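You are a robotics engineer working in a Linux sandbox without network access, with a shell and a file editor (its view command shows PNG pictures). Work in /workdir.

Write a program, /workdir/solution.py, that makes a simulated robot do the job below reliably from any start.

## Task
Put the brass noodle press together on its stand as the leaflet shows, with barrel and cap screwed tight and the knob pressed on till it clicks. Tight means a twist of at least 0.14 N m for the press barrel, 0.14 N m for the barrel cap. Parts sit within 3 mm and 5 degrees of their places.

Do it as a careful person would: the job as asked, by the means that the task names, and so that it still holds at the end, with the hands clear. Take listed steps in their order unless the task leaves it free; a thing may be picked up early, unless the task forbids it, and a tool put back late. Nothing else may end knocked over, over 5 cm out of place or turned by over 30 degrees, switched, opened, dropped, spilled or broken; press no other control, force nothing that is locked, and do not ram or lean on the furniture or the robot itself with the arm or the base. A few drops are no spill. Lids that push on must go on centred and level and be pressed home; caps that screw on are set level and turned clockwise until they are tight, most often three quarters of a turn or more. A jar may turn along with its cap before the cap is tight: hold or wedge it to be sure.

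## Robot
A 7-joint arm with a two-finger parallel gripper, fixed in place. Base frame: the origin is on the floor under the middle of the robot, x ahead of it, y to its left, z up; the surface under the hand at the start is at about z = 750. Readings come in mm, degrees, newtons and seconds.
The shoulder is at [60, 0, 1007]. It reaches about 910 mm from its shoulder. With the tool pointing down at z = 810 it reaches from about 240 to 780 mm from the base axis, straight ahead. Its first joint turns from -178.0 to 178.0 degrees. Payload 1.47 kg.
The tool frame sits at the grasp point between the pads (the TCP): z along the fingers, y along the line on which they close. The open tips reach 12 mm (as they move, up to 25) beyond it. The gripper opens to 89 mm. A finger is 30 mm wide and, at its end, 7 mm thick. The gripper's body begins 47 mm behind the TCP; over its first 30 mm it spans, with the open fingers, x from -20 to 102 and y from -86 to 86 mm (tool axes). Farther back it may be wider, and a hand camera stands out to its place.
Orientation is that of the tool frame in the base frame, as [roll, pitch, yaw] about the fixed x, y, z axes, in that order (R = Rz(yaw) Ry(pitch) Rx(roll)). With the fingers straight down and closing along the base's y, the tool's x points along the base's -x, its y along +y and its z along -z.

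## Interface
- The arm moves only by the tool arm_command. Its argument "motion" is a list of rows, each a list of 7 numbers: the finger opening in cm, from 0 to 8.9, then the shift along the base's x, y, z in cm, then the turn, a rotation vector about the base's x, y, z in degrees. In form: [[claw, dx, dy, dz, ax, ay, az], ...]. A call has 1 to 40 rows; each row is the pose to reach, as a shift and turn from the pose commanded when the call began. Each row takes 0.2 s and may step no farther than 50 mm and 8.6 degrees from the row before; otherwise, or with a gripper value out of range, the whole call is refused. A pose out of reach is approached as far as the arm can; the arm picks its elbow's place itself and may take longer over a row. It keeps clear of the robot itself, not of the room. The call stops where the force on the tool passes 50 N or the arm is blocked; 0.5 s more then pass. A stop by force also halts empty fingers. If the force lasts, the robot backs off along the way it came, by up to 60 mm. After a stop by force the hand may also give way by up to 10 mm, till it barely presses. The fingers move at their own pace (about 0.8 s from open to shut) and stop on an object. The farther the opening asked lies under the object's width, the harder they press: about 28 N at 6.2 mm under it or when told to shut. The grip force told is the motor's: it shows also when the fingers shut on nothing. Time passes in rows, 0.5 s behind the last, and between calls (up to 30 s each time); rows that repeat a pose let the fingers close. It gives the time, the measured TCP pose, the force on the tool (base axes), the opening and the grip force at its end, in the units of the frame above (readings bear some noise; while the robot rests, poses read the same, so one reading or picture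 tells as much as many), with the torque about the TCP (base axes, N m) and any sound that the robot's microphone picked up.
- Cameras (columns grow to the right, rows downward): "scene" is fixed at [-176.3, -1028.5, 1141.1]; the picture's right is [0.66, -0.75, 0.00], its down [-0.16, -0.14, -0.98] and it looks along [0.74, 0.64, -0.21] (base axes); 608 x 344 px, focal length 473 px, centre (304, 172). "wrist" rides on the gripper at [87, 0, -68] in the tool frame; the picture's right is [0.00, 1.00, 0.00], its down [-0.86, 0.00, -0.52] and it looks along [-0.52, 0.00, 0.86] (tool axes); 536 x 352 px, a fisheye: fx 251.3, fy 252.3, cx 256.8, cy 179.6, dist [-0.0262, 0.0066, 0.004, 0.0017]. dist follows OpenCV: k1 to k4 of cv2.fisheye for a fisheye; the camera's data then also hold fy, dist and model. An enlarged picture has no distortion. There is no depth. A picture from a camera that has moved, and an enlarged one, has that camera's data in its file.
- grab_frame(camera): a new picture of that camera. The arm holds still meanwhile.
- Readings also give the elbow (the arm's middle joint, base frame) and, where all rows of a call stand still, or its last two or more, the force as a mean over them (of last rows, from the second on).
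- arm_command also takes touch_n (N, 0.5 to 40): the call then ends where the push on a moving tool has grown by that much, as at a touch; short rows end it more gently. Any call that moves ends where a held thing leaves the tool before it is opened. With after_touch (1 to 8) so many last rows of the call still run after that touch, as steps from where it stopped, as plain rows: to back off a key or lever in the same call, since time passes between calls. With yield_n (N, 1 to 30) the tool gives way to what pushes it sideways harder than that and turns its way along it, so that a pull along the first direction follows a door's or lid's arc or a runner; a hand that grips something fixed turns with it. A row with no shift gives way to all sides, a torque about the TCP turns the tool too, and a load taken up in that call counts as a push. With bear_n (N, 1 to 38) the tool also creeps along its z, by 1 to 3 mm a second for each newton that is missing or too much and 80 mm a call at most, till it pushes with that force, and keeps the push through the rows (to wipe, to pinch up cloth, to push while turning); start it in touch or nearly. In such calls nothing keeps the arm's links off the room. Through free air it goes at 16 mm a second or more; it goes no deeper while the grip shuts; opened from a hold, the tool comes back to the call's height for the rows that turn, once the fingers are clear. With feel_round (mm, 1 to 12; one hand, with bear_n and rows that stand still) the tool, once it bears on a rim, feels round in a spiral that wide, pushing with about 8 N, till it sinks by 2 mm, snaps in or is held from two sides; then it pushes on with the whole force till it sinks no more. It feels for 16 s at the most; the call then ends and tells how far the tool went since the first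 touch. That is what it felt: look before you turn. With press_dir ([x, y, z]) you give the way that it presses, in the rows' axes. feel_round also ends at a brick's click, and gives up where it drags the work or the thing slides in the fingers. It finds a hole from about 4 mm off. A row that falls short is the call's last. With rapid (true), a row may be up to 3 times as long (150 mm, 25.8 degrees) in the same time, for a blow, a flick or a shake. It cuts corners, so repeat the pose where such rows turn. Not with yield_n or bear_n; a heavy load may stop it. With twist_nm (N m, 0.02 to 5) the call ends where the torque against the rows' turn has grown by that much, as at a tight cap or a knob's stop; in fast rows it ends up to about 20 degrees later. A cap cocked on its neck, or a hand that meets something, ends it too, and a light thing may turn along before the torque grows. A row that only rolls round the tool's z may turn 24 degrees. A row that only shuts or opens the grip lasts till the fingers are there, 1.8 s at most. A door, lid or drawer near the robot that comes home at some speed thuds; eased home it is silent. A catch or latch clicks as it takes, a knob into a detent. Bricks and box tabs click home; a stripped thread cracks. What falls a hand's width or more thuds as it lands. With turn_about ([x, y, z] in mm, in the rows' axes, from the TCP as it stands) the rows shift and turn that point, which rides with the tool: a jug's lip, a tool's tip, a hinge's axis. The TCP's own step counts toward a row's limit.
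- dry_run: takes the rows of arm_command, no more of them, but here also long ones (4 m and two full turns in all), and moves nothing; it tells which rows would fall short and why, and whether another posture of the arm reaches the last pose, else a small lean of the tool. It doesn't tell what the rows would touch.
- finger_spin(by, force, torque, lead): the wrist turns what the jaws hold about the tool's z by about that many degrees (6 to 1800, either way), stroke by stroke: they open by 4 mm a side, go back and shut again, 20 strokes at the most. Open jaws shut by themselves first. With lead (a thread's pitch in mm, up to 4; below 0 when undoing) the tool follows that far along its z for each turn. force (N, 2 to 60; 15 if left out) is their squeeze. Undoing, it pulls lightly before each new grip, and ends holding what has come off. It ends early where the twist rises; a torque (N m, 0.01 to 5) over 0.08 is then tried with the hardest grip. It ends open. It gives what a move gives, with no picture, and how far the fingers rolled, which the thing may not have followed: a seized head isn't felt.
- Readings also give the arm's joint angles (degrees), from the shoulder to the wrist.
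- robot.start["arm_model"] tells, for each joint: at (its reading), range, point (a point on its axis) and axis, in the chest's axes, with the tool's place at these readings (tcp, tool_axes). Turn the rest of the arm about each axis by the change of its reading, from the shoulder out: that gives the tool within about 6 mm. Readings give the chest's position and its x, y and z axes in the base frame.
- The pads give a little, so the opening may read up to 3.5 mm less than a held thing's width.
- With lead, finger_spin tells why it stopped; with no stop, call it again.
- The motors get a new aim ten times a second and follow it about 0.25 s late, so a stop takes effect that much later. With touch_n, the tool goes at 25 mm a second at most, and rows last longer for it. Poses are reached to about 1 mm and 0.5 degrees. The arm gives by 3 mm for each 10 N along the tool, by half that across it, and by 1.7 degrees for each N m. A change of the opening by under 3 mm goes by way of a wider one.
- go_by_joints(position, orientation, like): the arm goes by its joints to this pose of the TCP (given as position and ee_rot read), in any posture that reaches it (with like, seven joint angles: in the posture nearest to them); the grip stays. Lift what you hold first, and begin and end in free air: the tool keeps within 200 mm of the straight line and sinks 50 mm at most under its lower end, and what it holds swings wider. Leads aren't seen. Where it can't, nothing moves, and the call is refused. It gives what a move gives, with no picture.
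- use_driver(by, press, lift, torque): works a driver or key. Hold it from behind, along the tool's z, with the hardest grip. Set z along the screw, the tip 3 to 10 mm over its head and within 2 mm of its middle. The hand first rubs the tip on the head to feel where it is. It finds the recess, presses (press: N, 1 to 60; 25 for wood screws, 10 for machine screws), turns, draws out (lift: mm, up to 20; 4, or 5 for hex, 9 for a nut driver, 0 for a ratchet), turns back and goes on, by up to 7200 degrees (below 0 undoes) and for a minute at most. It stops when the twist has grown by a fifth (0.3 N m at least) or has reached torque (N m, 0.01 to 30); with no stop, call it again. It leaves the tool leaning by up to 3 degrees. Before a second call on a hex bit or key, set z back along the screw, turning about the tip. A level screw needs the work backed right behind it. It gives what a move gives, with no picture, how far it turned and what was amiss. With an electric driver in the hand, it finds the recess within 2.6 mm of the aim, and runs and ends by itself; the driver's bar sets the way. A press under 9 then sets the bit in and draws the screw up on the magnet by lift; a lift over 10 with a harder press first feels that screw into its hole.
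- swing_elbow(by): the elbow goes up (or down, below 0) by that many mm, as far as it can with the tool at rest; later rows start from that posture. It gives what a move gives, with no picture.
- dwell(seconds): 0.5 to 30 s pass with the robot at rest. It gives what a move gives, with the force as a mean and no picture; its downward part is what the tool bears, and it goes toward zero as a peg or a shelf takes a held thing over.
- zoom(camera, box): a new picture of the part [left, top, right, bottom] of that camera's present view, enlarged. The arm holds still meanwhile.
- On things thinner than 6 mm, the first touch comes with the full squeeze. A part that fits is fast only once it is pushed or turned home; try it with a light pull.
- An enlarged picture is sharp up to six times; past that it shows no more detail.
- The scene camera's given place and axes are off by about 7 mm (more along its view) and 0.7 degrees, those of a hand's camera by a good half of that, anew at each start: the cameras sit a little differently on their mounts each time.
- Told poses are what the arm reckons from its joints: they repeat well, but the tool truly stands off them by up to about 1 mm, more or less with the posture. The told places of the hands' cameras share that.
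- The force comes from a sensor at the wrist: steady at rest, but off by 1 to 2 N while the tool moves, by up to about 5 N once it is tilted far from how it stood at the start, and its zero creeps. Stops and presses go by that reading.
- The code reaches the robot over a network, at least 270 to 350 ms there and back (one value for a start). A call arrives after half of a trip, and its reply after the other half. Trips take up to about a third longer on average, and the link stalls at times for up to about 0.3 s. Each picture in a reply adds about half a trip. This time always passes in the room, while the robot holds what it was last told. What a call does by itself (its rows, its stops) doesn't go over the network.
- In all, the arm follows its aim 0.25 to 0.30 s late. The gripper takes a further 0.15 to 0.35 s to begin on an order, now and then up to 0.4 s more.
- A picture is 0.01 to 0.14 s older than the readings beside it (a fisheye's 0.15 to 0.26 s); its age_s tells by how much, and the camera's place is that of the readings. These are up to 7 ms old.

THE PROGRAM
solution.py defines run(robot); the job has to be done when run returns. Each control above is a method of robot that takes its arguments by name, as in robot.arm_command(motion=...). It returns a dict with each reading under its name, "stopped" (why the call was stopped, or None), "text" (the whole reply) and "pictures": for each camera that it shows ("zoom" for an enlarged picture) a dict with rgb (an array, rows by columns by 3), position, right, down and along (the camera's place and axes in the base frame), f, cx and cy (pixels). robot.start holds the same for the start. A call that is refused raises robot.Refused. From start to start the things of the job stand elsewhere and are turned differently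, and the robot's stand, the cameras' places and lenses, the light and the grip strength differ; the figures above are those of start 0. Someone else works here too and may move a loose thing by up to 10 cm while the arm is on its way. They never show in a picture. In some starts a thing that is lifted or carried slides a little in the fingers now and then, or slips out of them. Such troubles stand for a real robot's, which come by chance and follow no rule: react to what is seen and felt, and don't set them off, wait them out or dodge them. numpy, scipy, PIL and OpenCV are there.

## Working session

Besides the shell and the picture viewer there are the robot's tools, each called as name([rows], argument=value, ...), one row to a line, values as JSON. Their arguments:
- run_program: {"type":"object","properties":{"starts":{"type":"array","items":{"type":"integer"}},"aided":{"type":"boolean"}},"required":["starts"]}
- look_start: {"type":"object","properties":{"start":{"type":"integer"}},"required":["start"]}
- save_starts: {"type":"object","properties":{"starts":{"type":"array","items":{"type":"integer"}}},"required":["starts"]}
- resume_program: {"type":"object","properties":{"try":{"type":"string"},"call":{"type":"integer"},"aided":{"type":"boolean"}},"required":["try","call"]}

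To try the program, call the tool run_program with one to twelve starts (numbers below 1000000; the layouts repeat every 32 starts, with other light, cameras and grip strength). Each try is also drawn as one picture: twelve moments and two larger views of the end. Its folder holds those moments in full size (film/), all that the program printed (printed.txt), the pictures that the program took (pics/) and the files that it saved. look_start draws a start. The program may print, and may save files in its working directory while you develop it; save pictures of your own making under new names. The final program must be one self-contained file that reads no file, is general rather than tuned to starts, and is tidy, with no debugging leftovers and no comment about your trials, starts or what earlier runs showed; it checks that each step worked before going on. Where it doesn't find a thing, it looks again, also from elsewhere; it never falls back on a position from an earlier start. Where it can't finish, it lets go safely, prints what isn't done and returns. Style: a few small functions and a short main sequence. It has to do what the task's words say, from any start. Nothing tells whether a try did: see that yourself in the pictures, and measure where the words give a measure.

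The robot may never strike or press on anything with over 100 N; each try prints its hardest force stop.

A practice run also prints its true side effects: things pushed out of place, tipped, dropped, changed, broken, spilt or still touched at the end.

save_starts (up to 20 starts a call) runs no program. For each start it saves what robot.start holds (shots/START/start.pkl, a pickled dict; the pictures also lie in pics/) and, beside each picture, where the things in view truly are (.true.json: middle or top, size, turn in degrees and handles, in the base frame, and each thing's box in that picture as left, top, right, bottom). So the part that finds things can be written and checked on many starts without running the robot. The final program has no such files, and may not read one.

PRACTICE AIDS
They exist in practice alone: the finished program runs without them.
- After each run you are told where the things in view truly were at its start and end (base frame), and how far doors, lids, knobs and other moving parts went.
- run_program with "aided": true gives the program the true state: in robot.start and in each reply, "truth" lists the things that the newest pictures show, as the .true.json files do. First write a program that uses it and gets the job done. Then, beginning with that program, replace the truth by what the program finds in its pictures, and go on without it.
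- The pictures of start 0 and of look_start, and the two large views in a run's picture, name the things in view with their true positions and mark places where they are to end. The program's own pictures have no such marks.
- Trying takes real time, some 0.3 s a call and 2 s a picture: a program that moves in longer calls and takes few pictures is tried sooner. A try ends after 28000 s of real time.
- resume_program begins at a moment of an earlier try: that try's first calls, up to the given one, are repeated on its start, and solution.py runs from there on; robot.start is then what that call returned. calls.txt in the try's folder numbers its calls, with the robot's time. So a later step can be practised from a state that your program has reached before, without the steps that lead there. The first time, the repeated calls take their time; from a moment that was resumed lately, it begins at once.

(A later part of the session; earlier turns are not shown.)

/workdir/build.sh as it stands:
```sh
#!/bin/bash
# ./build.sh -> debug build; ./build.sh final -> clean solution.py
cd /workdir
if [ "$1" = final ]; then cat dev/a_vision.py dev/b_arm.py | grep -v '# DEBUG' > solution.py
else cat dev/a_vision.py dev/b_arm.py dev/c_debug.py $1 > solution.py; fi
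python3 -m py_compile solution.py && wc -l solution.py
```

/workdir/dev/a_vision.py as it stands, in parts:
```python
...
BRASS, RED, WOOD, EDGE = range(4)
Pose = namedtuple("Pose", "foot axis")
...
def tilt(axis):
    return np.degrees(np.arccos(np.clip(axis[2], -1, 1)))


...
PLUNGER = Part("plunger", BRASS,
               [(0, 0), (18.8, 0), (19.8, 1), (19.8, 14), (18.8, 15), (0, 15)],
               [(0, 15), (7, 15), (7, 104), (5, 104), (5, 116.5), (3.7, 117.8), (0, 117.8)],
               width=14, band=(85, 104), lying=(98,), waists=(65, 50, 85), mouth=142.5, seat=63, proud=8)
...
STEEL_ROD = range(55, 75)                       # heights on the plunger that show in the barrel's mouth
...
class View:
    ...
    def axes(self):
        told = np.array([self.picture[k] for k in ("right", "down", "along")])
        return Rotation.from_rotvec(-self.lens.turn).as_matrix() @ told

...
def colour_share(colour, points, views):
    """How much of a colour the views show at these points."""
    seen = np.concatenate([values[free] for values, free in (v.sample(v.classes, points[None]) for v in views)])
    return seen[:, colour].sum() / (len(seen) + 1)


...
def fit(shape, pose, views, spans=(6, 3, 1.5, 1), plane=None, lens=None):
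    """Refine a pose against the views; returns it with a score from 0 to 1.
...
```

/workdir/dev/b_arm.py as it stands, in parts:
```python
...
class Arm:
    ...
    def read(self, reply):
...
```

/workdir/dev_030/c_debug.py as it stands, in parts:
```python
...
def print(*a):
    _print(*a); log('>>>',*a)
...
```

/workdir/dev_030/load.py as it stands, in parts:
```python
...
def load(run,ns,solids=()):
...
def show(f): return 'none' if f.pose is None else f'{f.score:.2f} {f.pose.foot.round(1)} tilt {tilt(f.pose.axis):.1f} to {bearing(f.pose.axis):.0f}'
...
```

```bash
cd /workdir && sed -n 318,450p dev/b_arm.py; cat dev/c_debug.py; cat dev/t10.py
```

```text
def survey(arm, bench):
    """Look over the table, each time from other places."""
    views = scan(arm, bench, *next(bench.scans))
    views += find_stand(arm, bench, views)
    volume = carve(views)
    find_parts(bench, volume, [view.behind(bench.solids() + bench.bore()) for view in views])
    bench.chart(volume)


def fit_on_press(bench, part, views):
    """The part's fit near its place, level or cocked. Only its rod tells the plunger from the empty bore."""
    foot, views = bench.place(part).foot, [view.behind(bench.solids()) for view in views]
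    level = best(fit(part, Pose(foot + rise * UP, UP), views, (3, 2, 1)) for rise in (0, part.proud))
    cocked = best(fit(part, Pose(foot + (part.proud + 2) * UP, axis), views, (6, 4, 3, 2, 1))
                  for axis in leaning([6], 60))
    score, pose = cocked if cocked.score > level.score + 0.05 else level
    empty = part is PLUNGER and colour_share(BRASS, pose.foot + np.outer(STEEL_ROD, pose.axis), views) > 0.35
    return Fit(0.0 if empty else score, pose)


def follow_stand(bench, views):
    """Measure the stand's position anew."""
    found = best(fit(bench.press, bench.poses[STAND], views, spans, UP) for spans in ((3, 2, 1), (12, 8, 5, 3, 2, 1)))
    log("press", found, views=views, shape=bench.press)  # DEBUG
    if found.score < SURE:
        raise Setback("the stand is not where it was")
    bench.poses[STAND] = found.pose


def locate(arm, bench, part):
    """Measure a part's pose from close by, where it is thought to be."""
    if part not in bench.poses:
        raise Setback(f"the {part.name} was not found")
    pose = bench.poses[part]
    middle = pose.foot + part.height / 2 * pose.axis
    offsets = [70 - 0.5 * (middle[2] - TABLE)]
    arm.claw = OPEN
    if bench.on_press(part):
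        views = look_around(arm, bench, middle, 75, [(part, pose)], offsets)
        follow_stand(bench, views)
        found = fit_on_press(bench, part, views)
    else:
        views = look_around(arm, bench, middle, np.hypot(part.radius, part.height / 2) + 20, bench.solids(), offsets)
        found = refine(part, pose, views)
    log("locate", part.name, found, views=views, shape=part)  # DEBUG
    if found.score < SURE:
        raise Setback(f"the {part.name} is not where it was")
    pose = fit_holes(found.pose, views) if part is DIE else found.pose
    bench.poses[part] = part.leaned(pose, UP) if tilt(pose.axis) < 2.5 else pose
    return pose


def reconcile(part, seen, expected):
    """One picture tells distance and lean only roughly; within its error, keep to the hold expected."""
    if np.linalg.norm(seen.axis - expected.axis) < np.radians(2.5):
        seen = part.leaned(seen, expected.axis)
    ray = unit(seen.foot - CAMERA)
    across, along = (expected.foot - seen.foot)[::2] / ray[::2]
    return Pose(seen.foot + np.clip(np.median([0, across, along]), -3, 3) * ray, seen.axis)


def measure_hold(arm):
    """See how the part really sits between the pads; it may have slid or swung there."""
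    part, hand = arm.part, arm.hand
    pose = in_world(hand, arm.hold)
    view = arm.look(pose.foot + part.height / 2 * pose.axis, np.hypot(part.radius, part.height / 3) + 12)
    pad = np.array([0, 0, fingertip(arm.opening) - 8])
    swung = [Pose(pad + turn @ (arm.hold.foot - pad) + drop * UP, turn @ arm.hold.axis)
             for turn in (euler(0, angle, 0) for angle in (-10, 0, 10)) for drop in (0, 6, 12)]
    near = fit(part, pose, [view], plane=hand.turn[:, 1])
    far = best_fit(part, [in_world(hand, hold) for hold in swung], [view], hand.turn[:, 1])
    found = far if far.score > near.score + 0.03 + np.linalg.norm(far.pose.axis - pose.axis) / 2 else near
    log("hold", part.name, Fit(found.score, in_hand(hand, found.pose)), "was", arm.hold.foot.round(1), round(near.score, 2), views=[view], shape=part, pose=found.pose)  # DEBUG
    if found.score < FAINT:
        raise Setback(f"the {part.name} is not clearly seen in the hand")
    arm.hold = reconcile(part, in_hand(hand, found.pose), arm.hold)
    log("   taken", arm.hold.foot.round(1), round(slant(arm.hold), 1))  # DEBUG


# ---------------------------------------------------------------- choosing grips and places

def gaps(hand, boxes, points):
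    """The distance from each point to the nearest of the hand's boxes."""
    local = ((points - hand.position) @ hand.turn)[:, None]
    return np.linalg.norm(np.maximum(np.maximum(boxes[:, 0] - local, local - boxes[:, 1]), 0), axis=2).min(1)


def forearm_gaps(hand, points):
    """The distance from each point to where the forearm may be; the elbow swings out behind a leaning hand."""
    line = np.linspace(hand.position + hand.turn @ WRIST, SHOULDER + 150 * UP, 20)
    swung = line - np.outer(np.linspace(40, 250, 20), hand.turn[:, 2])
    return cKDTree(np.vstack([line, swung])).query(points)[0] - 70


def crowding(hand, boxes, obstacles, clutter, room):
    """A cost for coming within this room of parts, or near other things, which may be taller than they look."""
    gap = np.minimum(gaps(hand, boxes, obstacles), forearm_gaps(hand, obstacles)).min(initial=room)
    near = clutter[np.linalg.norm(clutter - hand.position, axis=1) < 250]
    brushed = [(gaps(hand, boxes, near + rise * UP) < 10).sum() for rise in (0, 80)]
    return 400 * (gap < 3) + 60 * max(1 - gap / room, 0) ** 2 + np.sqrt(brushed) @ [3, 1]


def lowest(hand, boxes):
    return hand.position[2] + (lattice(boxes) @ hand.turn[2]).min()


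def resting_hand(part, hold, spot, yaw, part_tilt):
    """The hand's pose that rests the held part on a spot."""
    hand = holding_at(hold, spot, yaw, part_tilt)
    points = part.points(in_world(hand, hold))
    return shifted(hand, spot - np.r_[points[:, :2].mean(0), points[:, 2].min()])


def best_rest(part, hold):
    """The most upright way to set the part down from this hold with the hand clear of the board."""
    boxes = hand_boxes(part.width)
    for angle in (0, *part.lying):
        hand = resting_hand(part, hold, np.zeros(3), 0, angle)
        if lowest(hand, boxes[:6]) > 0.5 and lowest(hand, boxes[6:]) > 8 and hand.turn[2, 2] < -0.08:
            return angle
    return 180


def grip_at(part, point, turn, pitch, room, most=20):
    """The hand's pose that closes on a point, and its bite: how far the fingertips reach past that point."""
    bite = min((room - 15 * abs(np.sin(np.radians(pitch)))) / np.cos(np.radians(pitch)), most)
    return Hand(point - (fingertip(part.width) - bite) * turn[:, 2], turn), bite


def grips_along(part, pose):
    """Grips along the axis of a part that stands."""


import pickle as _pk, time as _t
from PIL import Image as _Im
_P, _TILES, _ARM = [], [], []
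_NAME={'stand':'press stand','die':'noodle die','barrel':'press barrel','plunger':'plunger','cap':'barrel cap','knob':'wooden knob'}
_LOG=open('log.txt','w'); _TR=open('trace.txt','w'); _print=print
def print(*a):
    _print(*a); log('>>>',*a)
def trace(arm):
    if not _ARM: _ARM.append(arm)
    l=arm.reply; extra=[x for x in l['text'].split('chest axes')[-1].split('\n')[1:] if not x.startswith('mean force')]
    _print(l['time_s'],l['position'],l['ee_rot'],'F',l['ft_force'],'M',l['moment'],'o',l['opening'],l['gripper_force'],'J',[round(j) for j in l['joint angles']],extra,file=_TR,flush=True)
    extra=[x[:170] for x in extra if 'as much as was asked' not in x and not x.startswith('strokes')]
    if extra: log('   !',*extra)
def keep(arm,q):
    _P.append(dict({k:v for k,v in q.items() if k!='rgb'},p=arm.hand.position,R=arm.hand.turn,opening=arm.opening,shift=arm.lens.shift,turn=arm.lens.turn,cast=arm.lens.cast,t=arm.reply['time_s'])); q['n']=len(_P)-1
def log(*a,views=None,shape=None,pose=None):
    out=[]
    for x in a:
        if isinstance(x,Fit):
            if x.pose is None: out.append('none'); continue
            out.append(f'{x.score:.2f} {x.pose.foot.round(1)} tilt {tilt(x.pose.axis):.1f} to {bearing(x.pose.axis):.0f}'); pose=pose or x.pose
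        else: out.append(str(x))
    t=_ARM[0].reply['time_s'] if _ARM else 0
    if views:
        out.append('#'+str(views[0].picture['n']))
        for v in views: _P[v.picture['n']].update(tag=a[0],part=getattr(shape,'name','press'),pose=tuple(pose))
        v=views[0]; im=v.picture['rgb'].copy()
        for p in v.project(v.edges(shape,pose,1)[0]): cv2.circle(im,tuple(int(round(float(c))) for c in p),1,(0,255,255),-1)
        cv2.putText(im,f'{t:.0f} {a[0]} #{v.picture["n"]}',(5,28),0,.9,(0,255,0),2); _TILES.append(cv2.resize(im,(300,300),interpolation=cv2.INTER_AREA))
    _print(f'{t:.0f}',*out,file=_LOG,flush=True)
_run=run
def run(robot):
    try: _run(robot)
    finally:
        _pk.dump(_P,open('meta.pkl','wb')); T=_TILES+[np.zeros((300,300,3),np.uint8)]*(-len(_TILES)%6)
        if T: _Im.fromarray(np.vstack([np.hstack(T[i:i+6]) for i in range(0,len(T),6)])).save('fits.jpg',quality=88)
# offline first survey from a clean run's pics:  t10.py RUN[:first picture] ...
exec(open('/workdir/dev/load.py').read().replace("if '# DEBUG' not in l","if '# DEBUG' not in l or 'log(\"grip\"' in l or 'log(\"survey\"' in l or 'log(\"stand\"' in l"))
import json,time
def log(*a,**k): print('  ',*[show(x) if isinstance(x,Fit) else x for x in a],flush=True)
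MOUNT=np.array([[0,1,0],[-0.8558,0,-0.5173],[-0.5173,0,0.8558]])
def load_clean(run,ns,lens=None,opening=88.8):
    F=sorted(glob.glob(f'/workdir/runs/{run}/pics/*_zoom.png'),key=lambda f:int(f.split('/')[-1].split('_')[0]))
    lens=lens or Lens(np.array(Image.open(f'/workdir/runs/{run}/pics/000_wrist.png').convert('RGB'))); out=[]
    for n in ns:
        m={k:np.array(v) if isinstance(v,list) else v for k,v in json.load(open(F[n][:-3]+'json')).items()}; m['rgb']=np.array(Image.open(F[n]).convert('RGB'))
        R=np.array([m[k] for k in('right','down','along')]).T@MOUNT; p=m['position']-R@CAMERA
        out.append(View(m,lens,p+lattice(hand_boxes(opening)[:6])@R.T))
    return out
class FakeArm: pass
def offline_survey(run,first=0):
    global scan,look_around
    V=load_clean(run,range(first,first+14)); arm=FakeArm(); arm.lens=V[0].lens; b=Bench()
    scan=lambda *a:list(V[:9]); look_around=lambda *a:list(V[9:])
    survey(arm,b); return b,V
if __name__=='__main__':
    for arg in sys.argv[1:]:
        run,_,first=arg.partition(':'); print(arg); t=time.time()
        b,V=offline_survey(run,int(first or 0)); print('   took',round(time.time()-t))
        if distance_out(b.poses[STAND].foot)>PRESS_REACH:
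            print('   stand to',plan_stand_place(b).round(), {p.name:round(np.linalg.norm((p.points(q)-b.poses[STAND].foot)[:,:2],axis=1).min()-72) for p,q in b.poses.items() if p is not STAND})
```

```bash
cd /workdir && (time python3 dev/t11.py 030_start20 030_start18 030_start26 030_start27 > /tmp/t11a.txt 2>&1) & cd /workdir && python3 dev/t11.py 028_start141 028_start138 028_start129 > /tmp/t11b.txt 2>&1; wait; cat /tmp/t11a.txt /tmp/t11b.txt
```

```text
030_start20
   grip die cost 34 bite 2.5 yaw 5 slant 0 rest 0
   grip barrel cost 1 bite 20.0 yaw 8 slant 0 rest 0
   grip plunger cost 157 bite 9.0 yaw -71 slant -76 rest 0
      rest [627.  36. 812.] off middle [ 13. -27.] yaw -92 pitch 76 gap 33 forearm 33 slack 75 clutter 28
   grip cap cost 10 bite 6.5 yaw -113 slant 0 rest 0
   grip knob cost 3 bite 7.5 yaw -53 slant 0 rest 0
030_start18
   on base: plunger
   grip plunger cost 176 bite 10 yaw -61 slant -84 rest 0
      rest [480.  27. 810.] off middle [-61. 118.] yaw -92 pitch 84 gap 56 forearm 217 slack 185 clutter 24
   grip stand cost 142 bite 2.2 yaw -67 slant -15 rest 0
   stand to [ 569. -411.  750.] 655
   grip die cost 36 bite 2.5 yaw 69 slant 0 rest 0
   grip barrel cost 0 bite 20.0 yaw -55 slant 0 rest 0
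   grip plunger cost 0 bite 9.5 yaw -62 slant 0 rest 0
   grip cap cost 12 bite 6.5 yaw 105 slant 0 rest 0
   grip knob cost 4 bite 7.5 yaw -134 slant 0 rest 0
030_start26
   grip die cost 33 bite 2.5 yaw -61 slant 0 rest 0
   grip barrel cost 0 bite 20.0 yaw -41 slant 0 rest 0
   grip plunger cost 1 bite 9.5 yaw -102 slant 0 rest 0
   grip cap cost 9 bite 6.5 yaw -74 slant 0 rest 0
   grip knob cost 342 bite 5.7 yaw -130 slant -160 rest 90
      rest [619.  53. 785.] off middle [ 13. -63.] yaw -91 pitch 70 gap 178 forearm 343 slack 86 clutter 0
   grip knob cost 128 bite 10 yaw -89 slant -55 rest 0
      rest [560. 161. 788.] off middle [-46.  45.] yaw 91 pitch 55 gap 87 forearm 81 slack 144 clutter 20
030_start27
   grip die cost 35 bite 2.5 yaw 20 slant 0 rest 0
   grip barrel cost 1 bite 20.0 yaw -127 slant 0 rest 0
   grip plunger cost 139 bite 8.1 yaw -56 slant -77 rest 0
      rest [507.  15. 812.] off middle [ 14. -57.] yaw -117 pitch 77 gap 24 forearm 38 slack 84 clutter 11
   grip cap cost 9 bite 6.5 yaw -62 slant 0 rest 0
   grip knob cost 4 bite 10 yaw -120 slant -1 rest 0
028_start141
   grip die cost 33 bite 2.5 yaw -63 slant 0 rest 0
   grip barrel cost 1 bite 20.0 yaw -117 slant 0 rest 0
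   grip plunger cost 146 bite 7.8 yaw -68 slant -78 rest 0
      rest [476. 120. 812.] off middle [-79. 107.] yaw -92 pitch 78 gap 43 forearm 120 slack 186 clutter 25
   grip cap cost 9 bite 6.5 yaw -59 slant 0 rest 0
   grip knob cost 333 bite 5.9 yaw 14 slant -160 rest 90
      rest [508.  77. 785.] off middle [-47.  64.] yaw 117 pitch 70 gap 128 forearm 86 slack 90 clutter 0
   grip knob cost 131 bite 10 yaw 114 slant -55 rest 0
      rest [577.  45. 788.] off middle [23. 31.] yaw 91 pitch 55 gap 65 forearm 62 slack 149 clutter 11
028_start138
   grip die cost 33 bite 2.5 yaw -54 slant 0 rest 0
   grip barrel cost 0 bite 20.0 yaw -65 slant 0 rest 0
   grip plunger cost 293 bite 10 yaw 108 slant 85 rest 98
      rest [569.  71. 787.] off middle [10. 15.] yaw -117 pitch 13 gap 67 forearm 204 slack 175 clutter 27
   grip plunger cost 144 bite 7.6 yaw 63 slant -78 rest 0
      rest [569.  72. 812.] off middle [11. 16.] yaw -117 pitch 78 gap 66 forearm 119 slack 23 clutter 15
   grip cap cost 9 bite 6.5 yaw -62 slant 0 rest 0
   grip knob cost 328 bite 5.8 yaw -56 slant -160 rest 90
      rest [560.  69. 785.] off middle [ 1. 12.] yaw -116 pitch 70 gap 255 forearm 408 slack 45 clutter 13
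   grip knob cost 129 bite 10 yaw -114 slant -55 rest 0
      rest [560.  67. 788.] off middle [ 1. 10.] yaw -116 pitch 55 gap 252 forearm 401 slack 82 clutter 19
028_start129
   grip die cost 45 bite 2.5 yaw -42 slant 0 rest 0
   grip barrel cost 0 bite 20.0 yaw -57 slant 0 rest 0
   grip plunger cost 142 bite 7.7 yaw 67 slant -72 rest 0
      rest [505.  96. 814.] off middle [-37. 120.] yaw -92 pitch 72 gap 100 forearm 277 slack 179 clutter 23
   grip cap cost 10 bite 6.5 yaw -22 slant 0 rest 0
   grip knob cost 3 bite 7.5 yaw -55 slant 0 rest 0
real	0m19.386s
user	0m17.456s
sys	0m1.684s
```

```bash
cd /workdir && cat dev/load.py; cat dev/t12.py; grep -H "last look plunger" runs/028_*/log.txt runs/031_*/log.txt | awk '{print}' | head -50
```

```text
import sys, glob, pickle, numpy as np, cv2
from PIL import Image
src=open('/workdir/dev/a_vision.py').read()+''.join(l for l in open('/workdir/dev/b_arm.py') if '# DEBUG' not in l)
exec(compile(src,'sol','exec'))
np.set_printoptions(suppress=True,precision=2,linewidth=160)
def load(run,ns,solids=()):
    P=pickle.load(open(f'/workdir/runs/{run}/meta.pkl','rb')); F=sorted(glob.glob(f'/workdir/runs/{run}/pics/*_zoom.png'),key=lambda f:int(f.split('/')[-1].split('_')[0]))
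    out=[]
    for n in ns:
        m=P[n]; m['rgb']=np.array(Image.open(F[n]).convert('RGB'))
        lens=Lens.__new__(Lens); lens.cast,lens.shift,lens.turn=m['cast'],m['shift'],m['turn']
        if out: lens=out[0].lens
        fingers=m['p']+lattice(hand_boxes(m['opening'])[:6])@m['R'].T
        out.append(View(m,lens,fingers,solids))
    return out
def show(f): return 'none' if f.pose is None else f'{f.score:.2f} {f.pose.foot.round(1)} tilt {tilt(f.pose.axis):.1f} to {bearing(f.pose.axis):.0f}'
def overlay(views,shape,pose,path):
    ims=[]
    for v in views:
        im=v.picture['rgb'].copy()
        for p in v.project(v.edges(shape,pose,1)[0]): cv2.circle(im,tuple(int(round(float(c))) for c in p),1,(0,255,255),-1)
        ims.append(im)
    Image.fromarray(np.hstack(ims)).save(path)
exec(open('/workdir/dev/load.py').read())
import re,time
def surveys(run):
    L=[l for l in open(f'/workdir/runs/{run}/log.txt').read().split('\n') if l and 'stops so far' not in l]; P=pickle.load(open(f'/workdir/runs/{run}/meta.pkl','rb'))
    for i,l in enumerate(L):
        if l.split()[1]!='stand': continue
        T=float(l.split()[0]); old={x.split()[2]:' '.join(x.split()[3:]) for x in L[i+1:i+6] if x.split()[1]=='survey'}
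        last=max(n for n,m in enumerate(P) if m['t']<=T+.6); ns=list(range(last-4,last+1)); n=last-5
        while n>=0 and P[n]['p'][2]>1080 and 'tag' not in P[n] and len(ns)<17: ns.append(n); n-=1
        b=Bench(); b.poses[STAND]=Pose(np.array(re.search(r'\[(.*?)\]',l).group(1).split(),float),UP)
        for p in PARTS[:5-len(old)]: b.poses[p]=None; b.add(p)
        yield T,b,[last+1]+ns,old
for arg in sys.argv[1:]:
    run,k=arg.split(':')
    for T,b,ns,old in list(surveys(run))[:int(k)]:
        V=[v.behind(b.solids()+b.bore()) for v in load(run,ns)[1:]]; t=time.time(); find_parts(b,carve(V),V)
        print(run,T,'took',round(time.time()-t))
        for p in PARTS:
            if p.name in old:
                new=fit(p,b.poses[p],V,(1,)) if p in b.poses else Fit(0,None)
                was=np.array(re.search(r'\[(.*?)\]',old[p.name]).group(1).split(),float)
                if p is PLUNGER or new.pose is None or np.linalg.norm(was-new.pose.foot)>4: print('    ',p.name,show(new),'   WAS',old[p.name],flush=True)
runs/028_start128/log.txt:371 last look plunger 0.49 [621.3 100.2 750.1] tilt 0.0 to -6 #38
runs/028_start129/log.txt:385 last look plunger 0.50 [552.1 155.7 771.5] tilt 98.3 to 90 #38
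runs/028_start129/log.txt:435 last look plunger 0.50 [508.8  79.7 757.9] tilt 0.0 to -19 #42
runs/028_start130/log.txt:678 last look plunger 0.52 [706.4  37.  758.6] tilt 0.0 to -122 #75
runs/028_start131/log.txt:1259 last look plunger 0.45 [563.4  82.8 759.2] tilt 0.0 to 20 #151
runs/028_start132/log.txt:375 last look plunger 0.50 [ 684.1 -276.1  750.7] tilt 0.0 to 155 #38
runs/028_start136/log.txt:381 last look plunger 0.46 [529.1 238.5 750.5] tilt 0.0 to -2 #38
runs/028_start138/log.txt:375 last look plunger 0.46 [ 563.7 -129.2  769.5] tilt 90.0 to -92 #38
runs/028_start138/log.txt:420 last look plunger 0.51 [537.5 -33.8 779.5] tilt 98.6 to 65 #42
runs/028_start138/log.txt:468 last look plunger 0.53 [564.8 -40.7 758.5] tilt 0.0 to -11 #46
runs/028_start139/log.txt:419 last look plunger 0.54 [ 584.8 -135.1  758.5] tilt 0.0 to -87 #42
runs/028_start140/log.txt:564 last look plunger 0.48 [539.1 160.6 758.7] tilt 0.0 to 3 #60
runs/028_start141/log.txt:360 last look plunger 0.37 [ 637.7 -179.4  771.2] tilt 98.7 to -90 #38
runs/028_start141/log.txt:408 last look plunger 0.47 [479.5 103.2 758.6] tilt 0.0 to 20 #42
runs/028_start142/log.txt:378 last look plunger 0.46 [546.8 -31.9 758.2] tilt 0.0 to -65 #38
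runs/028_start143/log.txt:360 last look plunger 0.46 [558.6 111.5 758.2] tilt 0.0 to -64 #38
runs/031_start161/log.txt:376 last look plunger 0.48 [552.5 157.4 771.7] tilt 98.3 to 90 #38
runs/031_start161/log.txt:427 last look plunger 0.51 [516.5  75.2 759.3] tilt 0.0 to -16 #42
runs/031_start170/log.txt:380 last look plunger 0.38 [ 563.3 -129.6  769.1] tilt 90.0 to -92 #38
runs/031_start170/log.txt:426 last look plunger 0.44 [538.5   6.  779. ] tilt 98.4 to 70 #42
runs/031_start170/log.txt:477 last look plunger 0.47 [560.4  51.2 758.4] tilt 0.0 to -23 #46
runs/031_start171/log.txt:419 last look plunger 0.59 [ 584.5 -133.7  758.5] tilt 0.0 to -64 #42
runs/031_start173/log.txt:692 last look plunger 0.31 [ 638.7 -178.   771.4] tilt 98.9 to -90 #77
runs/031_start173/log.txt:739 last look plunger 0.52 [579.8  64.2 758.7] tilt 0.0 to -42 #81
runs/031_start18/log.txt:131 last look plunger 0.32 [ 618.2 -269.3  768.7] tilt 90.5 to -87 #17
runs/031_start18/log.txt:549 last look plunger 0.37 [480.6   8.5 759.1] tilt 0.0 to -90 #57
runs/031_start20/log.txt:378 last look plunger 0.31 [ 706.2 -130.2  771. ] tilt 98.7 to -85 #38
runs/031_start20/log.txt:430 last look plunger 0.47 [619.7 131.4 758.8] tilt 0.0 to -28 #42
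runs/031_start51/log.txt:387 last look plunger 0.44 [434.  133.2 749.9] tilt 0.0 to -2 #38
runs/031_start52/log.txt:375 last look plunger 0.24 [ 707.4 -129.9  772.2] tilt 98.5 to -85 #38
runs/031_start52/log.txt:426 last look plunger 0.43 [619.  124.2 758.9] tilt 0.0 to -2 #42
runs/031_start58/log.txt:408 last look plunger 0.40 [504.9 225.7 758.6] tilt 0.0 to -15 #44
runs/031_start59/log.txt:369 last look plunger 0.40 [ 397.4 -138.5  771.2] tilt 98.5 to -86 #38
runs/031_start59/log.txt:417 last look plunger 0.45 [527.7  47.3 759. ] tilt 0.0 to -1 #42
runs/031_start82/log.txt:672 last look plunger 0.42 [ 620.6 -260.9  770. ] tilt 89.9 to -104 #73
runs/031_start82/log.txt:718 last look plunger 0.47 [463.6 -40.8 779.3] tilt 98.4 to -76 #77
runs/031_start82/log.txt:764 last look plunger 0.51 [ 464.4 -139.4  759. ] tilt 0.0 to -66 #81
```

```bash
cd /workdir && cat > dev/t13.py <<'EOF'
exec(open('/workdir/dev/load.py').read())
import os
for d in sorted(glob.glob('/workdir/runs/0[23][0189]_start*')):
    run=d.split('/')[-1]
    if not os.path.exists(d+'/meta.pkl') or not glob.glob(d+'/pics/*_zoom.png'): continue
    P=pickle.load(open(d+'/meta.pkl','rb'))
    for n,m in enumerate(P):
        if m.get('part')=='plunger' and m.get('tag') in('last look','locate') and tilt(m['pose'][1])>60:
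            try: v=load(run,[n])[0]
            except Exception as e: continue
            pose=Pose(*m['pose'])
            print(run,n,m['tag'],'wood %.2f'%colour_share(WOOD,pose.foot+np.outer(STEEL_ROD,pose.axis),[v]),'score',show(fit(PLUNGER,pose,[v],(3,2,1),plane=v.axes[2])))
EOF
python3 dev/t13.py | grep "last look"; python3 dev/t13.py | grep locate | awk '$5>0.2'
```

```text
020_start65 38 last look wood 0.00 score 0.63 [552.3 155.2 771.7] tilt 99.1 to 90
021_start74 38 last look wood 0.00 score 0.60 [ 563.5 -127.4  769.3] tilt 89.9 to -92
021_start74 42 last look wood 0.00 score 0.65 [537.4 -26.4 778.9] tilt 98.4 to 65
021_start76 56 last look wood 0.00 score 0.59 [ 593.  -164.8  770. ] tilt 93.0 to 100
021_start77 42 last look wood 0.00 score 0.46 [ 638.7 -178.1  771.3] tilt 98.6 to -90
028_start129 38 last look wood 0.10 score 0.57 [552.1 155.8 771.4] tilt 98.3 to 90
028_start138 38 last look wood 0.00 score 0.60 [ 563.7 -129.2  769.5] tilt 90.0 to -92
028_start138 42 last look wood 0.00 score 0.66 [537.5 -33.8 779.5] tilt 98.6 to 65
028_start141 38 last look wood 0.00 score 0.49 [ 637.7 -179.4  771.2] tilt 98.7 to -90
031_start161 38 last look wood 0.00 score 0.64 [552.5 157.4 771.7] tilt 98.3 to 90
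031_start170 38 last look wood 0.00 score 0.49 [ 563.3 -129.6  769.1] tilt 90.0 to -92
031_start170 42 last look wood 0.00 score 0.56 [538.5   6.  779. ] tilt 98.4 to 70
031_start173 77 last look wood 0.00 score 0.43 [ 638.7 -178.   771.4] tilt 98.9 to -90
031_start18 17 last look wood 0.00 score 0.43 [ 618.2 -269.3  768.7] tilt 90.5 to -87
031_start20 38 last look wood 0.00 score 0.40 [ 706.2 -130.2  771. ] tilt 98.7 to -85
031_start52 38 last look wood 0.00 score 0.31 [ 707.4 -129.9  772.2] tilt 98.5 to -85
031_start59 38 last look wood 0.00 score 0.53 [ 397.4 -138.4  771.2] tilt 98.5 to -86
031_start82 73 last look wood 0.00 score 0.54 [ 620.6 -260.9  770. ] tilt 89.9 to -104
031_start82 77 last look wood 0.00 score 0.61 [463.6 -40.8 779.3] tilt 98.4 to -76
031_start50 70 locate wood 0.95 score 0.02 [ 617.3 -274.6  770.5] tilt 89.2 to 77
031_start50 71 locate wood 0.95 score 0.01 [ 617.3 -274.9  770.4] tilt 89.2 to 77
031_start50 72 locate wood 0.95 score 0.01 [ 616.8 -274.4  770.3] tilt 89.2 to 77
031_start50 87 locate wood 0.95 score 0.01 [ 616.9 -274.6  770. ] tilt 89.2 to 77
031_start50 88 locate wood 0.95 score 0.01 [ 616.9 -274.6  769.9] tilt 89.2 to 77
031_start50 89 locate wood 0.95 score 0.02 [ 616.8 -274.6  769.9] tilt 89.2 to 77
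031_start50 104 locate wood 0.95 score 0.02 [ 617.5 -274.7  769.2] tilt 87.0 to 77
031_start50 105 locate wood 0.95 score 0.01 [ 617.3 -274.8  769.2] tilt 87.0 to 77
031_start50 106 locate wood 0.95 score 0.01 [ 617.  -274.   769.2] tilt 87.0 to 77
031_start50 141 locate wood 0.95 score 0.01 [ 617.  -274.7  769.8] tilt 90.1 to 76
031_start50 142 locate wood 0.95 score 0.01 [ 616.8 -274.5  769.8] tilt 90.1 to 76
031_start50 143 locate wood 0.95 score 0.02 [ 616.8 -274.7  769.8] tilt 90.1 to 76
031_start50 158 locate wood 0.95 score 0.02 [ 617.1 -275.3  769.1] tilt 89.3 to 79
031_start50 159 locate wood 0.95 score 0.01 [ 617.1 -275.3  769. ] tilt 89.3 to 79
031_start50 160 locate wood 0.95 score 0.01 [ 616.9 -275.2  769. ] tilt 89.3 to 79
031_start50 178 locate wood 0.95 score 0.02 [ 617.3 -274.7  770.4] tilt 89.6 to 77
031_start50 179 locate wood 0.95 score 0.01 [ 617.2 -274.7  770.4] tilt 89.6 to 77
031_start50 180 locate wood 0.95 score 0.01 [ 616.7 -274.5  770.2] tilt 89.6 to 77
031_start50 195 locate wood 0.95 score 0.01 [ 617.1 -274.9  770.3] tilt 90.4 to 76
031_start50 196 locate wood 0.95 score 0.01 [ 617.1 -274.6  770.3] tilt 90.4 to 76
031_start50 197 locate wood 0.95 score 0.02 [ 616.9 -274.9  770.3] tilt 90.4 to 76
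031_start50 212 locate wood 0.95 score 0.02 [ 618.1 -274.4  769.5] tilt 87.6 to 77
031_start50 213 locate wood 0.95 score 0.01 [ 617.  -274.3  770. ] tilt 87.6 to 77
031_start50 214 locate wood 0.95 score 0.01 [ 617.5 -274.3  769.2] tilt 87.6 to 77
```

```bash
cd /workdir && ./build.sh && cp -r dev dev_032 && df -h /workdir | tail -1
```

```text
1281 solution.py
/dev/vda        252G  7.2G   74G   9% /
```

run_program(starts=[50,52,114,84,116,146,205,202,218,219,193,204])

```text
start 50: the program ran to its end; ended at 880 s after 283 calls; force stops 0; side effects: none; picture: runs/032_start50/film.png
truly, at the start (base frame, mm): press stand middle [619.0, -447.0, 780.0], turned -112.0 degrees; noodle die middle [480.0, -192.0, 769.0], turned -93.0 degrees; plunger middle [621.0, -329.0, 769.0], turned 8.0 degrees; press barrel middle [457.0, -280.0, 802.0], turned 11.0 degrees; barrel cap middle [544.0, -273.0, 766.0], turned -109.0 degrees; wooden knob middle [588.0, -8.0, 775.0], turned -175.0 degrees; press board middle [539.0, -94.0, 758.0], turned -93.0 degrees
truly, at the end (base frame, mm): press stand middle [568.0, -412.0, 780.0], turned -114.0 degrees; plunger middle [569.0, -413.0, 872.0], turned -103.0 degrees; press barrel middle [568.0, -412.0, 845.0], turned 1.0 degrees; barrel cap middle [568.0, -412.0, 892.0], turned -87.0 degrees; wooden knob middle [569.0, -413.0, 935.0], turned 161.0 degrees; tumbler middle [730.0, -205.0, 796.0], turned -90.0 degrees; press board middle [539.0, -94.0, 758.0], turned -93.0 degrees; leaflet middle [870.0, -603.0, 883.0], turned -88.0 degrees
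The press is put together.

start 52: the program ran to its end; ended at 893 s after 285 calls; force stops 0; side effects: none; picture: runs/032_start52/film.png
truly, at the start (base frame, mm): press stand middle [569.0, -239.0, 780.0], turned 149.0 degrees; noodle die middle [553.0, -40.0, 769.0], turned -90.0 degrees; plunger middle [712.0, -188.0, 763.0], turned 150.0 degrees; press barrel middle [473.0, -61.0, 803.0], turned -85.0 degrees; barrel cap middle [622.0, 234.0, 767.0], turned 147.0 degrees; wooden knob middle [519.0, 82.0, 775.0], turned 9.0 degrees
truly, at the end (base frame, mm): press stand middle [569.0, -239.0, 780.0], turned 148.0 degrees; plunger middle [570.0, -240.0, 872.0], turned -142.0 degrees; press barrel middle [569.0, -239.0, 845.0], turned -167.0 degrees; barrel cap middle [569.0, -239.0, 892.0], turned 62.0 degrees; wooden knob middle [570.0, -240.0, 935.0], turned -32.0 degrees; tumbler middle [780.0, -55.0, 796.0], turned -90.0 degrees; leaflet middle [891.0, -450.0, 883.0], turned -89.0 degrees; press board middle [608.0, 58.0, 758.0], turned -90.0 degrees
Setback: the knob is not where it was.
The press is put together.

start 114: the program ran to its end; ended at 908 s after 284 calls; force stops 0; side effects: none; picture: runs/032_start114/film.png
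truly, at the start (base frame, mm): press stand middle [619.0, -447.0, 780.0], turned -112.0 degrees; noodle die middle [480.0, -192.0, 769.0], turned -93.0 degrees; plunger middle [621.0, -329.0, 769.0], turned 8.0 degrees; press barrel middle [457.0, -280.0, 802.0], turned 11.0 degrees; barrel cap middle [544.0, -273.0, 766.0], turned -109.0 degrees; wooden knob middle [588.0, -8.0, 775.0], turned -175.0 degrees
truly, at the end (base frame, mm): press stand middle [569.0, -411.0, 780.0], turned -115.0 degrees; plunger middle [569.0, -412.0, 872.0], turned -109.0 degrees; press barrel middle [569.0, -411.0, 845.0], turned 1.0 degrees; barrel cap middle [569.0, -411.0, 892.0], turned -88.0 degrees; wooden knob middle [569.0, -412.0, 935.0], turned 161.0 degrees; tumbler middle [730.0, -205.0, 796.0], turned -90.0 degrees; press board middle [539.0, -94.0, 758.0], turned -93.0 degrees; leaflet middle [870.0, -603.0, 883.0], turned -88.0 degrees
The press is put together.

start 84: the program ran to its end; ended at 1232 s after 400 calls; force stops 0; side effects: none; picture: runs/032_start84/film.png
truly, at the start (base frame, mm): press stand middle [569.0, -239.0, 780.0], turned 149.0 degrees; noodle die middle [553.0, -40.0, 769.0], turned -90.0 degrees; plunger middle [712.0, -188.0, 763.0], turned 150.0 degrees; press barrel middle [473.0, -61.0, 803.0], turned -85.0 degrees; barrel cap middle [622.0, 234.0, 767.0], turned 147.0 degrees; wooden knob middle [519.0, 82.0, 775.0], turned 9.0 degrees; press board middle [608.0, 60.0, 758.0], turned -90.0 degrees; teaspoon middle [745.0, 80.0, 757.0], turned -84.0 degrees
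truly, at the end (base frame, mm): press stand middle [569.0, -239.0, 780.0], turned 147.0 degrees; plunger middle [570.0, -240.0, 872.0], turned -121.0 degrees; press barrel middle [569.0, -239.0, 845.0], turned 171.0 degrees; barrel cap middle [569.0, -239.0, 892.0], turned 62.0 degrees; wooden knob middle [570.0, -240.0, 935.0], turned -30.0 degrees; tumbler middle [780.0, -55.0, 796.0], turned -90.0 degrees; leaflet middle [891.0, -450.0, 883.0], turned -89.0 degrees; press board middle [608.0, 60.0, 758.0], turned -90.0 degrees
Setback: the die slipped out of the fingers.
Setback: the die slipped out of the fingers.
Setback: the die slipped out of the fingers.
The press is put together.

start 116: the program ran to its end; ended at 1345 s after 451 calls; force stops 0; side effects: none; picture: runs/032_start116/film.png
truly, at the start (base frame, mm): press stand middle [569.0, -239.0, 780.0], turned 149.0 degrees; noodle die middle [553.0, -40.0, 769.0], turned -90.0 degrees; plunger middle [712.0, -188.0, 763.0], turned 150.0 degrees; press barrel middle [473.0, -61.0, 803.0], turned -85.0 degrees; barrel cap middle [622.0, 234.0, 767.0], turned 147.0 degrees; wooden knob middle [519.0, 82.0, 775.0], turned 9.0 degrees; press board middle [608.0, 60.0, 758.0], turned -90.0 degrees
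truly, at the end (base frame, mm): press stand middle [569.0, -238.0, 780.0], turned 147.0 degrees; plunger middle [569.0, -239.0, 872.0], turned -141.0 degrees; press barrel middle [569.0, -238.0, 845.0], turned -97.0 degrees; barrel cap middle [569.0, -238.0, 892.0], turned -35.0 degrees; wooden knob middle [569.0, -239.0, 935.0], turned -40.0 degrees; tumbler middle [780.0, -55.0, 796.0], turned -90.0 degrees; leaflet middle [891.0, -450.0, 883.0], turned -89.0 degrees; press board middle [608.0, 60.0, 758.0], turned -90.0 degrees
Setback: the die slipped out of the fingers.
Setback: the die is not where it was.
Setback: the cap slipped out of the fingers.
Setback: the knob slipped out of the fingers.
The press is put together.

start 146: the program ran to its end; ended at 1653 s after 608 calls; force stops 0; side effects: none; picture: runs/032_start146/film.png
truly, at the start (base frame, mm): press stand middle [619.0, -447.0, 780.0], turned -112.0 degrees; noodle die middle [480.0, -192.0, 769.0], turned -93.0 degrees; plunger middle [621.0, -329.0, 769.0], turned 8.0 degrees; press barrel middle [457.0, -280.0, 802.0], turned 11.0 degrees; barrel cap middle [544.0, -273.0, 766.0], turned -109.0 degrees; wooden knob middle [588.0, -8.0, 775.0], turned -175.0 degrees
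truly, at the end (base frame, mm): press stand middle [569.0, -411.0, 780.0], turned -113.0 degrees; noodle die middle [569.0, -412.0, 810.0], turned 116.0 degrees; plunger middle [473.0, -13.0, 817.0], turned -80.0 degrees; press barrel middle [558.0, -321.0, 778.0], turned 105.0 degrees; barrel cap middle [544.0, -272.0, 766.0], turned -109.0 degrees; wooden knob middle [588.0, -8.0, 775.0], turned -175.0 degrees; tumbler middle [730.0, -205.0, 796.0], turned -90.0 degrees; press board middle [539.0, -94.0, 758.0], turned -93.0 degrees; bread crumb middle [798.0, -353.0, 752.0], turned 60.0 degrees; bread crumb middle [810.0, -350.0, 752.0], turned -90.0 degrees; teaspoon middle [695.0, -70.0, 757.0], turned -84.0 degrees; bread crumb middle [814.0, -363.0, 752.0], turned -40.0 degrees; bread crumb middle [817.0, -339.0, 752.0], turned 10.0 degrees; mug middle [865.0, -225.0, 797.0], turned 110.0 degrees; leaflet middle [870.0, -603.0, 883.0], turned -88.0 degrees
Setback: the barrel slipped out of the fingers.
Setback: the fingers met something on their way to the barrel.
Setback: the barrel is not where it was.
Setback: the barrel is not where it was.
Setback: the fingers met something on their way to the barrel.
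Setback: the barrel is not where it was.
Setback: the fingers met something on their way to the barrel.
Setback: the barrel is not where it was.
Setback: the fingers met something on their way to the barrel.
Setback: the fingers met something on their way to the barrel.
Not done: fitting the barrel, plunger, cap, knob.

start 205: the program ran to its end; ended at 1477 s after 538 calls; force stops 0; side effects: none; picture: runs/032_start205/film.png
truly, at the start (base frame, mm): press stand middle [520.0, -313.0, 780.0], turned 37.0 degrees; noodle die middle [499.0, -92.0, 769.0], turned -88.0 degrees; plunger middle [638.0, -237.0, 763.0], turned 35.0 degrees; press barrel middle [732.0, -223.0, 797.0], turned -37.0 degrees; barrel cap middle [488.0, -10.0, 769.0], turned -82.0 degrees; wooden knob middle [560.0, 237.0, 767.0], turned -145.0 degrees; press board middle [551.0, 10.0, 758.0], turned -88.0 degrees
truly, at the end (base frame, mm): press stand middle [520.0, -313.0, 780.0], turned 37.0 degrees; noodle die middle [509.0, -174.0, 753.0], turned -106.0 degrees; plunger middle [638.0, -237.0, 763.0], turned 35.0 degrees; press barrel middle [732.0, -223.0, 797.0], turned -37.0 degrees; barrel cap middle [488.0, -10.0, 769.0], turned -82.0 degrees; wooden knob middle [560.0, 237.0, 767.0], turned -145.0 degrees; press board middle [551.0, 10.0, 758.0], turned -88.0 degrees; tumbler middle [730.0, -105.0, 796.0], turned -90.0 degrees; teaspoon middle [695.0, 30.0, 757.0], turned -84.0 degrees; bread crumb middle [798.0, -253.0, 752.0], turned 60.0 degrees; bread crumb middle [810.0, -250.0, 752.0], turned -90.0 degrees; bread crumb middle [814.0, -263.0, 752.0], turned -40.0 degrees; mug middle [865.0, -125.0, 797.0], turned 110.0 degrees
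Setback: the die slipped out of the fingers.
Setback: the fingers met something on their way to the die.
Setback: the fingers met something on their way to the die.
Setback: the fingers met something on their way to the die.
Setback: the fingers met something on their way to the die.
Setback: the fingers met something on their way to the die.
Setback: the fingers met something on their way to the die.
Setback: the fingers met something on their way to the die.
Setback: the fingers met something on their way to the die.
Setback: the fingers met something on their way to the die.
Not done: fitting the die, barrel, plunger, cap, knob.

start 202: the program ran to its end; ended at 1551 s after 546 calls; force stops 0; side effects: none; picture: runs/032_start202/film.png
truly, at the start (base frame, mm): press stand middle [583.0, -292.0, 780.0], turned -30.0 degrees; noodle die middle [493.0, -46.0, 769.0], turned -91.0 degrees; plunger middle [562.0, -188.0, 770.0], turned -2.0 degrees; press barrel middle [471.0, 35.0, 805.0], turned -103.0 degrees; barrel cap middle [429.0, 120.0, 768.0], turned -86.0 degrees; wooden knob middle [464.0, -174.0, 767.0], turned 36.0 degrees; tumbler middle [730.0, -55.0, 796.0], turned -90.0 degrees
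truly, at the end (base frame, mm): press stand middle [583.0, -292.0, 780.0], turned -30.0 degrees; plunger middle [591.0, 60.0, 817.0], turned 175.0 degrees; press barrel middle [583.0, -292.0, 845.0], turned -132.0 degrees; barrel cap middle [429.0, 120.0, 768.0], turned -86.0 degrees; wooden knob middle [464.0, -174.0, 767.0], turned 36.0 degrees; bread crumb middle [810.0, -200.0, 752.0], turned -90.0 degrees; tumbler middle [730.0, -55.0, 796.0], turned -90.0 degrees; leaflet middle [826.0, -455.0, 883.0], turned -85.0 degrees; mug middle [865.0, -75.0, 797.0], turned 110.0 degrees; press board middle [550.0, 54.0, 758.0], turned -91.0 degrees; teaspoon middle [695.0, 80.0, 757.0], turned -84.0 degrees
Setback: the plunger is not where it was.
Setback: the plunger is not where it was.
Setback: the plunger is not where it was.
Setback: the plunger was not found.
Setback: the plunger is not where it was.
Setback: the plunger is not where it was.
Setback: the plunger is not where it was.
Setback: the plunger was not found.
Setback: the plunger is not where it was.
Setback: the plunger is not where it was.
Not done: fitting the plunger, cap, knob.

start 218: the program ran to its end; ended at 860 s after 257 calls; force stops 0; side effects: none; picture: runs/032_start218/film.png
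truly, at the start (base frame, mm): press stand middle [569.0, -222.0, 780.0], turned -154.0 degrees; noodle die middle [553.0, 10.0, 769.0], turned -90.0 degrees; plunger middle [505.0, 226.0, 817.0], turned 48.0 degrees; press barrel middle [665.0, -40.0, 805.0], turned -103.0 degrees; barrel cap middle [625.0, 138.0, 769.0], turned 16.0 degrees; wooden knob middle [653.0, 343.0, 767.0], turned -24.0 degrees; press board middle [608.0, 110.0, 758.0], turned -90.0 degrees; teaspoon middle [745.0, 130.0, 757.0], turned -84.0 degrees
truly, at the end (base frame, mm): press stand middle [569.0, -221.0, 780.0], turned -156.0 degrees; plunger middle [569.0, -222.0, 872.0], turned 25.0 degrees; press barrel middle [569.0, -221.0, 845.0], turned -142.0 degrees; barrel cap middle [569.0, -221.0, 892.0], turned 57.0 degrees; wooden knob middle [569.0, -222.0, 935.0], turned -169.0 degrees; tumbler middle [780.0, -5.0, 796.0], turned -90.0 degrees; leaflet middle [895.0, -413.0, 883.0], turned -95.0 degrees
The press is put together.

start 219: the program ran to its end; ended at 753 s after 234 calls; force stops 0; side effects: none; picture: runs/032_start219/film.png
truly, at the start (base frame, mm): press stand middle [564.0, -252.0, 780.0], turned -134.0 degrees; noodle die middle [446.0, -37.0, 769.0], turned -86.0 degrees; plunger middle [402.0, -196.0, 763.0], turned 149.0 degrees; press barrel middle [572.0, -69.0, 805.0], turned -144.0 degrees; barrel cap middle [430.0, 115.0, 769.0], turned 92.0 degrees; wooden knob middle [507.0, 217.0, 775.0], turned -50.0 degrees; tumbler middle [680.0, -55.0, 796.0], turned -90.0 degrees; press board middle [494.0, 67.0, 758.0], turned -86.0 degrees; teaspoon middle [645.0, 80.0, 757.0], turned -84.0 degrees
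truly, at the end (base frame, mm): press stand middle [564.0, -252.0, 780.0], turned -135.0 degrees; plunger middle [565.0, -252.0, 872.0], turned 61.0 degrees; press barrel middle [564.0, -252.0, 845.0], turned -96.0 degrees; barrel cap middle [564.0, -252.0, 892.0], turned 58.0 degrees; wooden knob middle [565.0, -252.0, 935.0], turned -75.0 degrees; leaflet middle [790.0, -450.0, 883.0], turned -91.0 degrees; tumbler middle [680.0, -55.0, 796.0], turned -90.0 degrees; mug middle [815.0, -75.0, 797.0], turned 110.0 degrees
The press is put together.

start 193: the program ran to its end; ended at 898 s after 288 calls; force stops 0; side effects: none; picture: runs/032_start193/film.png
truly, at the start (base frame, mm): press stand middle [573.0, -392.0, 780.0], turned 23.0 degrees; noodle die middle [487.0, -139.0, 769.0], turned -89.0 degrees; plunger middle [552.0, 214.0, 763.0], turned 36.0 degrees; press barrel middle [572.0, -167.0, 805.0], turned 123.0 degrees; barrel cap middle [466.0, -60.0, 769.0], turned 46.0 degrees; wooden knob middle [556.0, -40.0, 775.0], turned -53.0 degrees
truly, at the end (base frame, mm): press stand middle [573.0, -391.0, 780.0], turned 20.0 degrees; press barrel middle [573.0, -391.0, 845.0], turned 72.0 degrees; barrel cap middle [573.0, -391.0, 892.0], turned -20.0 degrees; wooden knob middle [573.0, -391.0, 935.0], turned -89.0 degrees; leaflet middle [809.0, -552.0, 883.0], turned -92.0 degrees; tumbler middle [730.0, -155.0, 796.0], turned -90.0 degrees
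Setback: the plunger slipped out of the fingers.
The press is put together.

start 204: the program ran to its end; ended at 905 s after 286 calls; force stops 0; side effects: none; picture: runs/032_start204/film.png
truly, at the start (base frame, mm): press stand middle [604.0, -271.0, 780.0], turned -156.0 degrees; noodle die middle [503.0, -40.0, 769.0], turned -90.0 degrees; plunger middle [538.0, 162.0, 817.0], turned 9.0 degrees; press barrel middle [461.0, -128.0, 802.0], turned 77.0 degrees; barrel cap middle [453.0, 161.0, 769.0], turned 126.0 degrees; wooden knob middle [623.0, 251.0, 768.0], turned -9.0 degrees; press board middle [558.0, 60.0, 758.0], turned -90.0 degrees; teaspoon middle [695.0, 80.0, 757.0], turned -84.0 degrees; tumbler middle [730.0, -55.0, 796.0], turned -90.0 degrees
truly, at the end (base frame, mm): press stand middle [604.0, -269.0, 780.0], turned -159.0 degrees; press barrel middle [604.0, -269.0, 845.0], turned 62.0 degrees; barrel cap middle [604.0, -269.0, 892.0], turned 83.0 degrees; wooden knob middle [605.0, -270.0, 935.0], turned -31.0 degrees; tumbler middle [730.0, -55.0, 796.0], turned -90.0 degrees; leaflet middle [879.0, -467.0, 883.0], turned -89.0 degrees; mug middle [865.0, -75.0, 797.0], turned 110.0 degrees
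Setback: the die slipped out of the fingers.
The press is put together.
```

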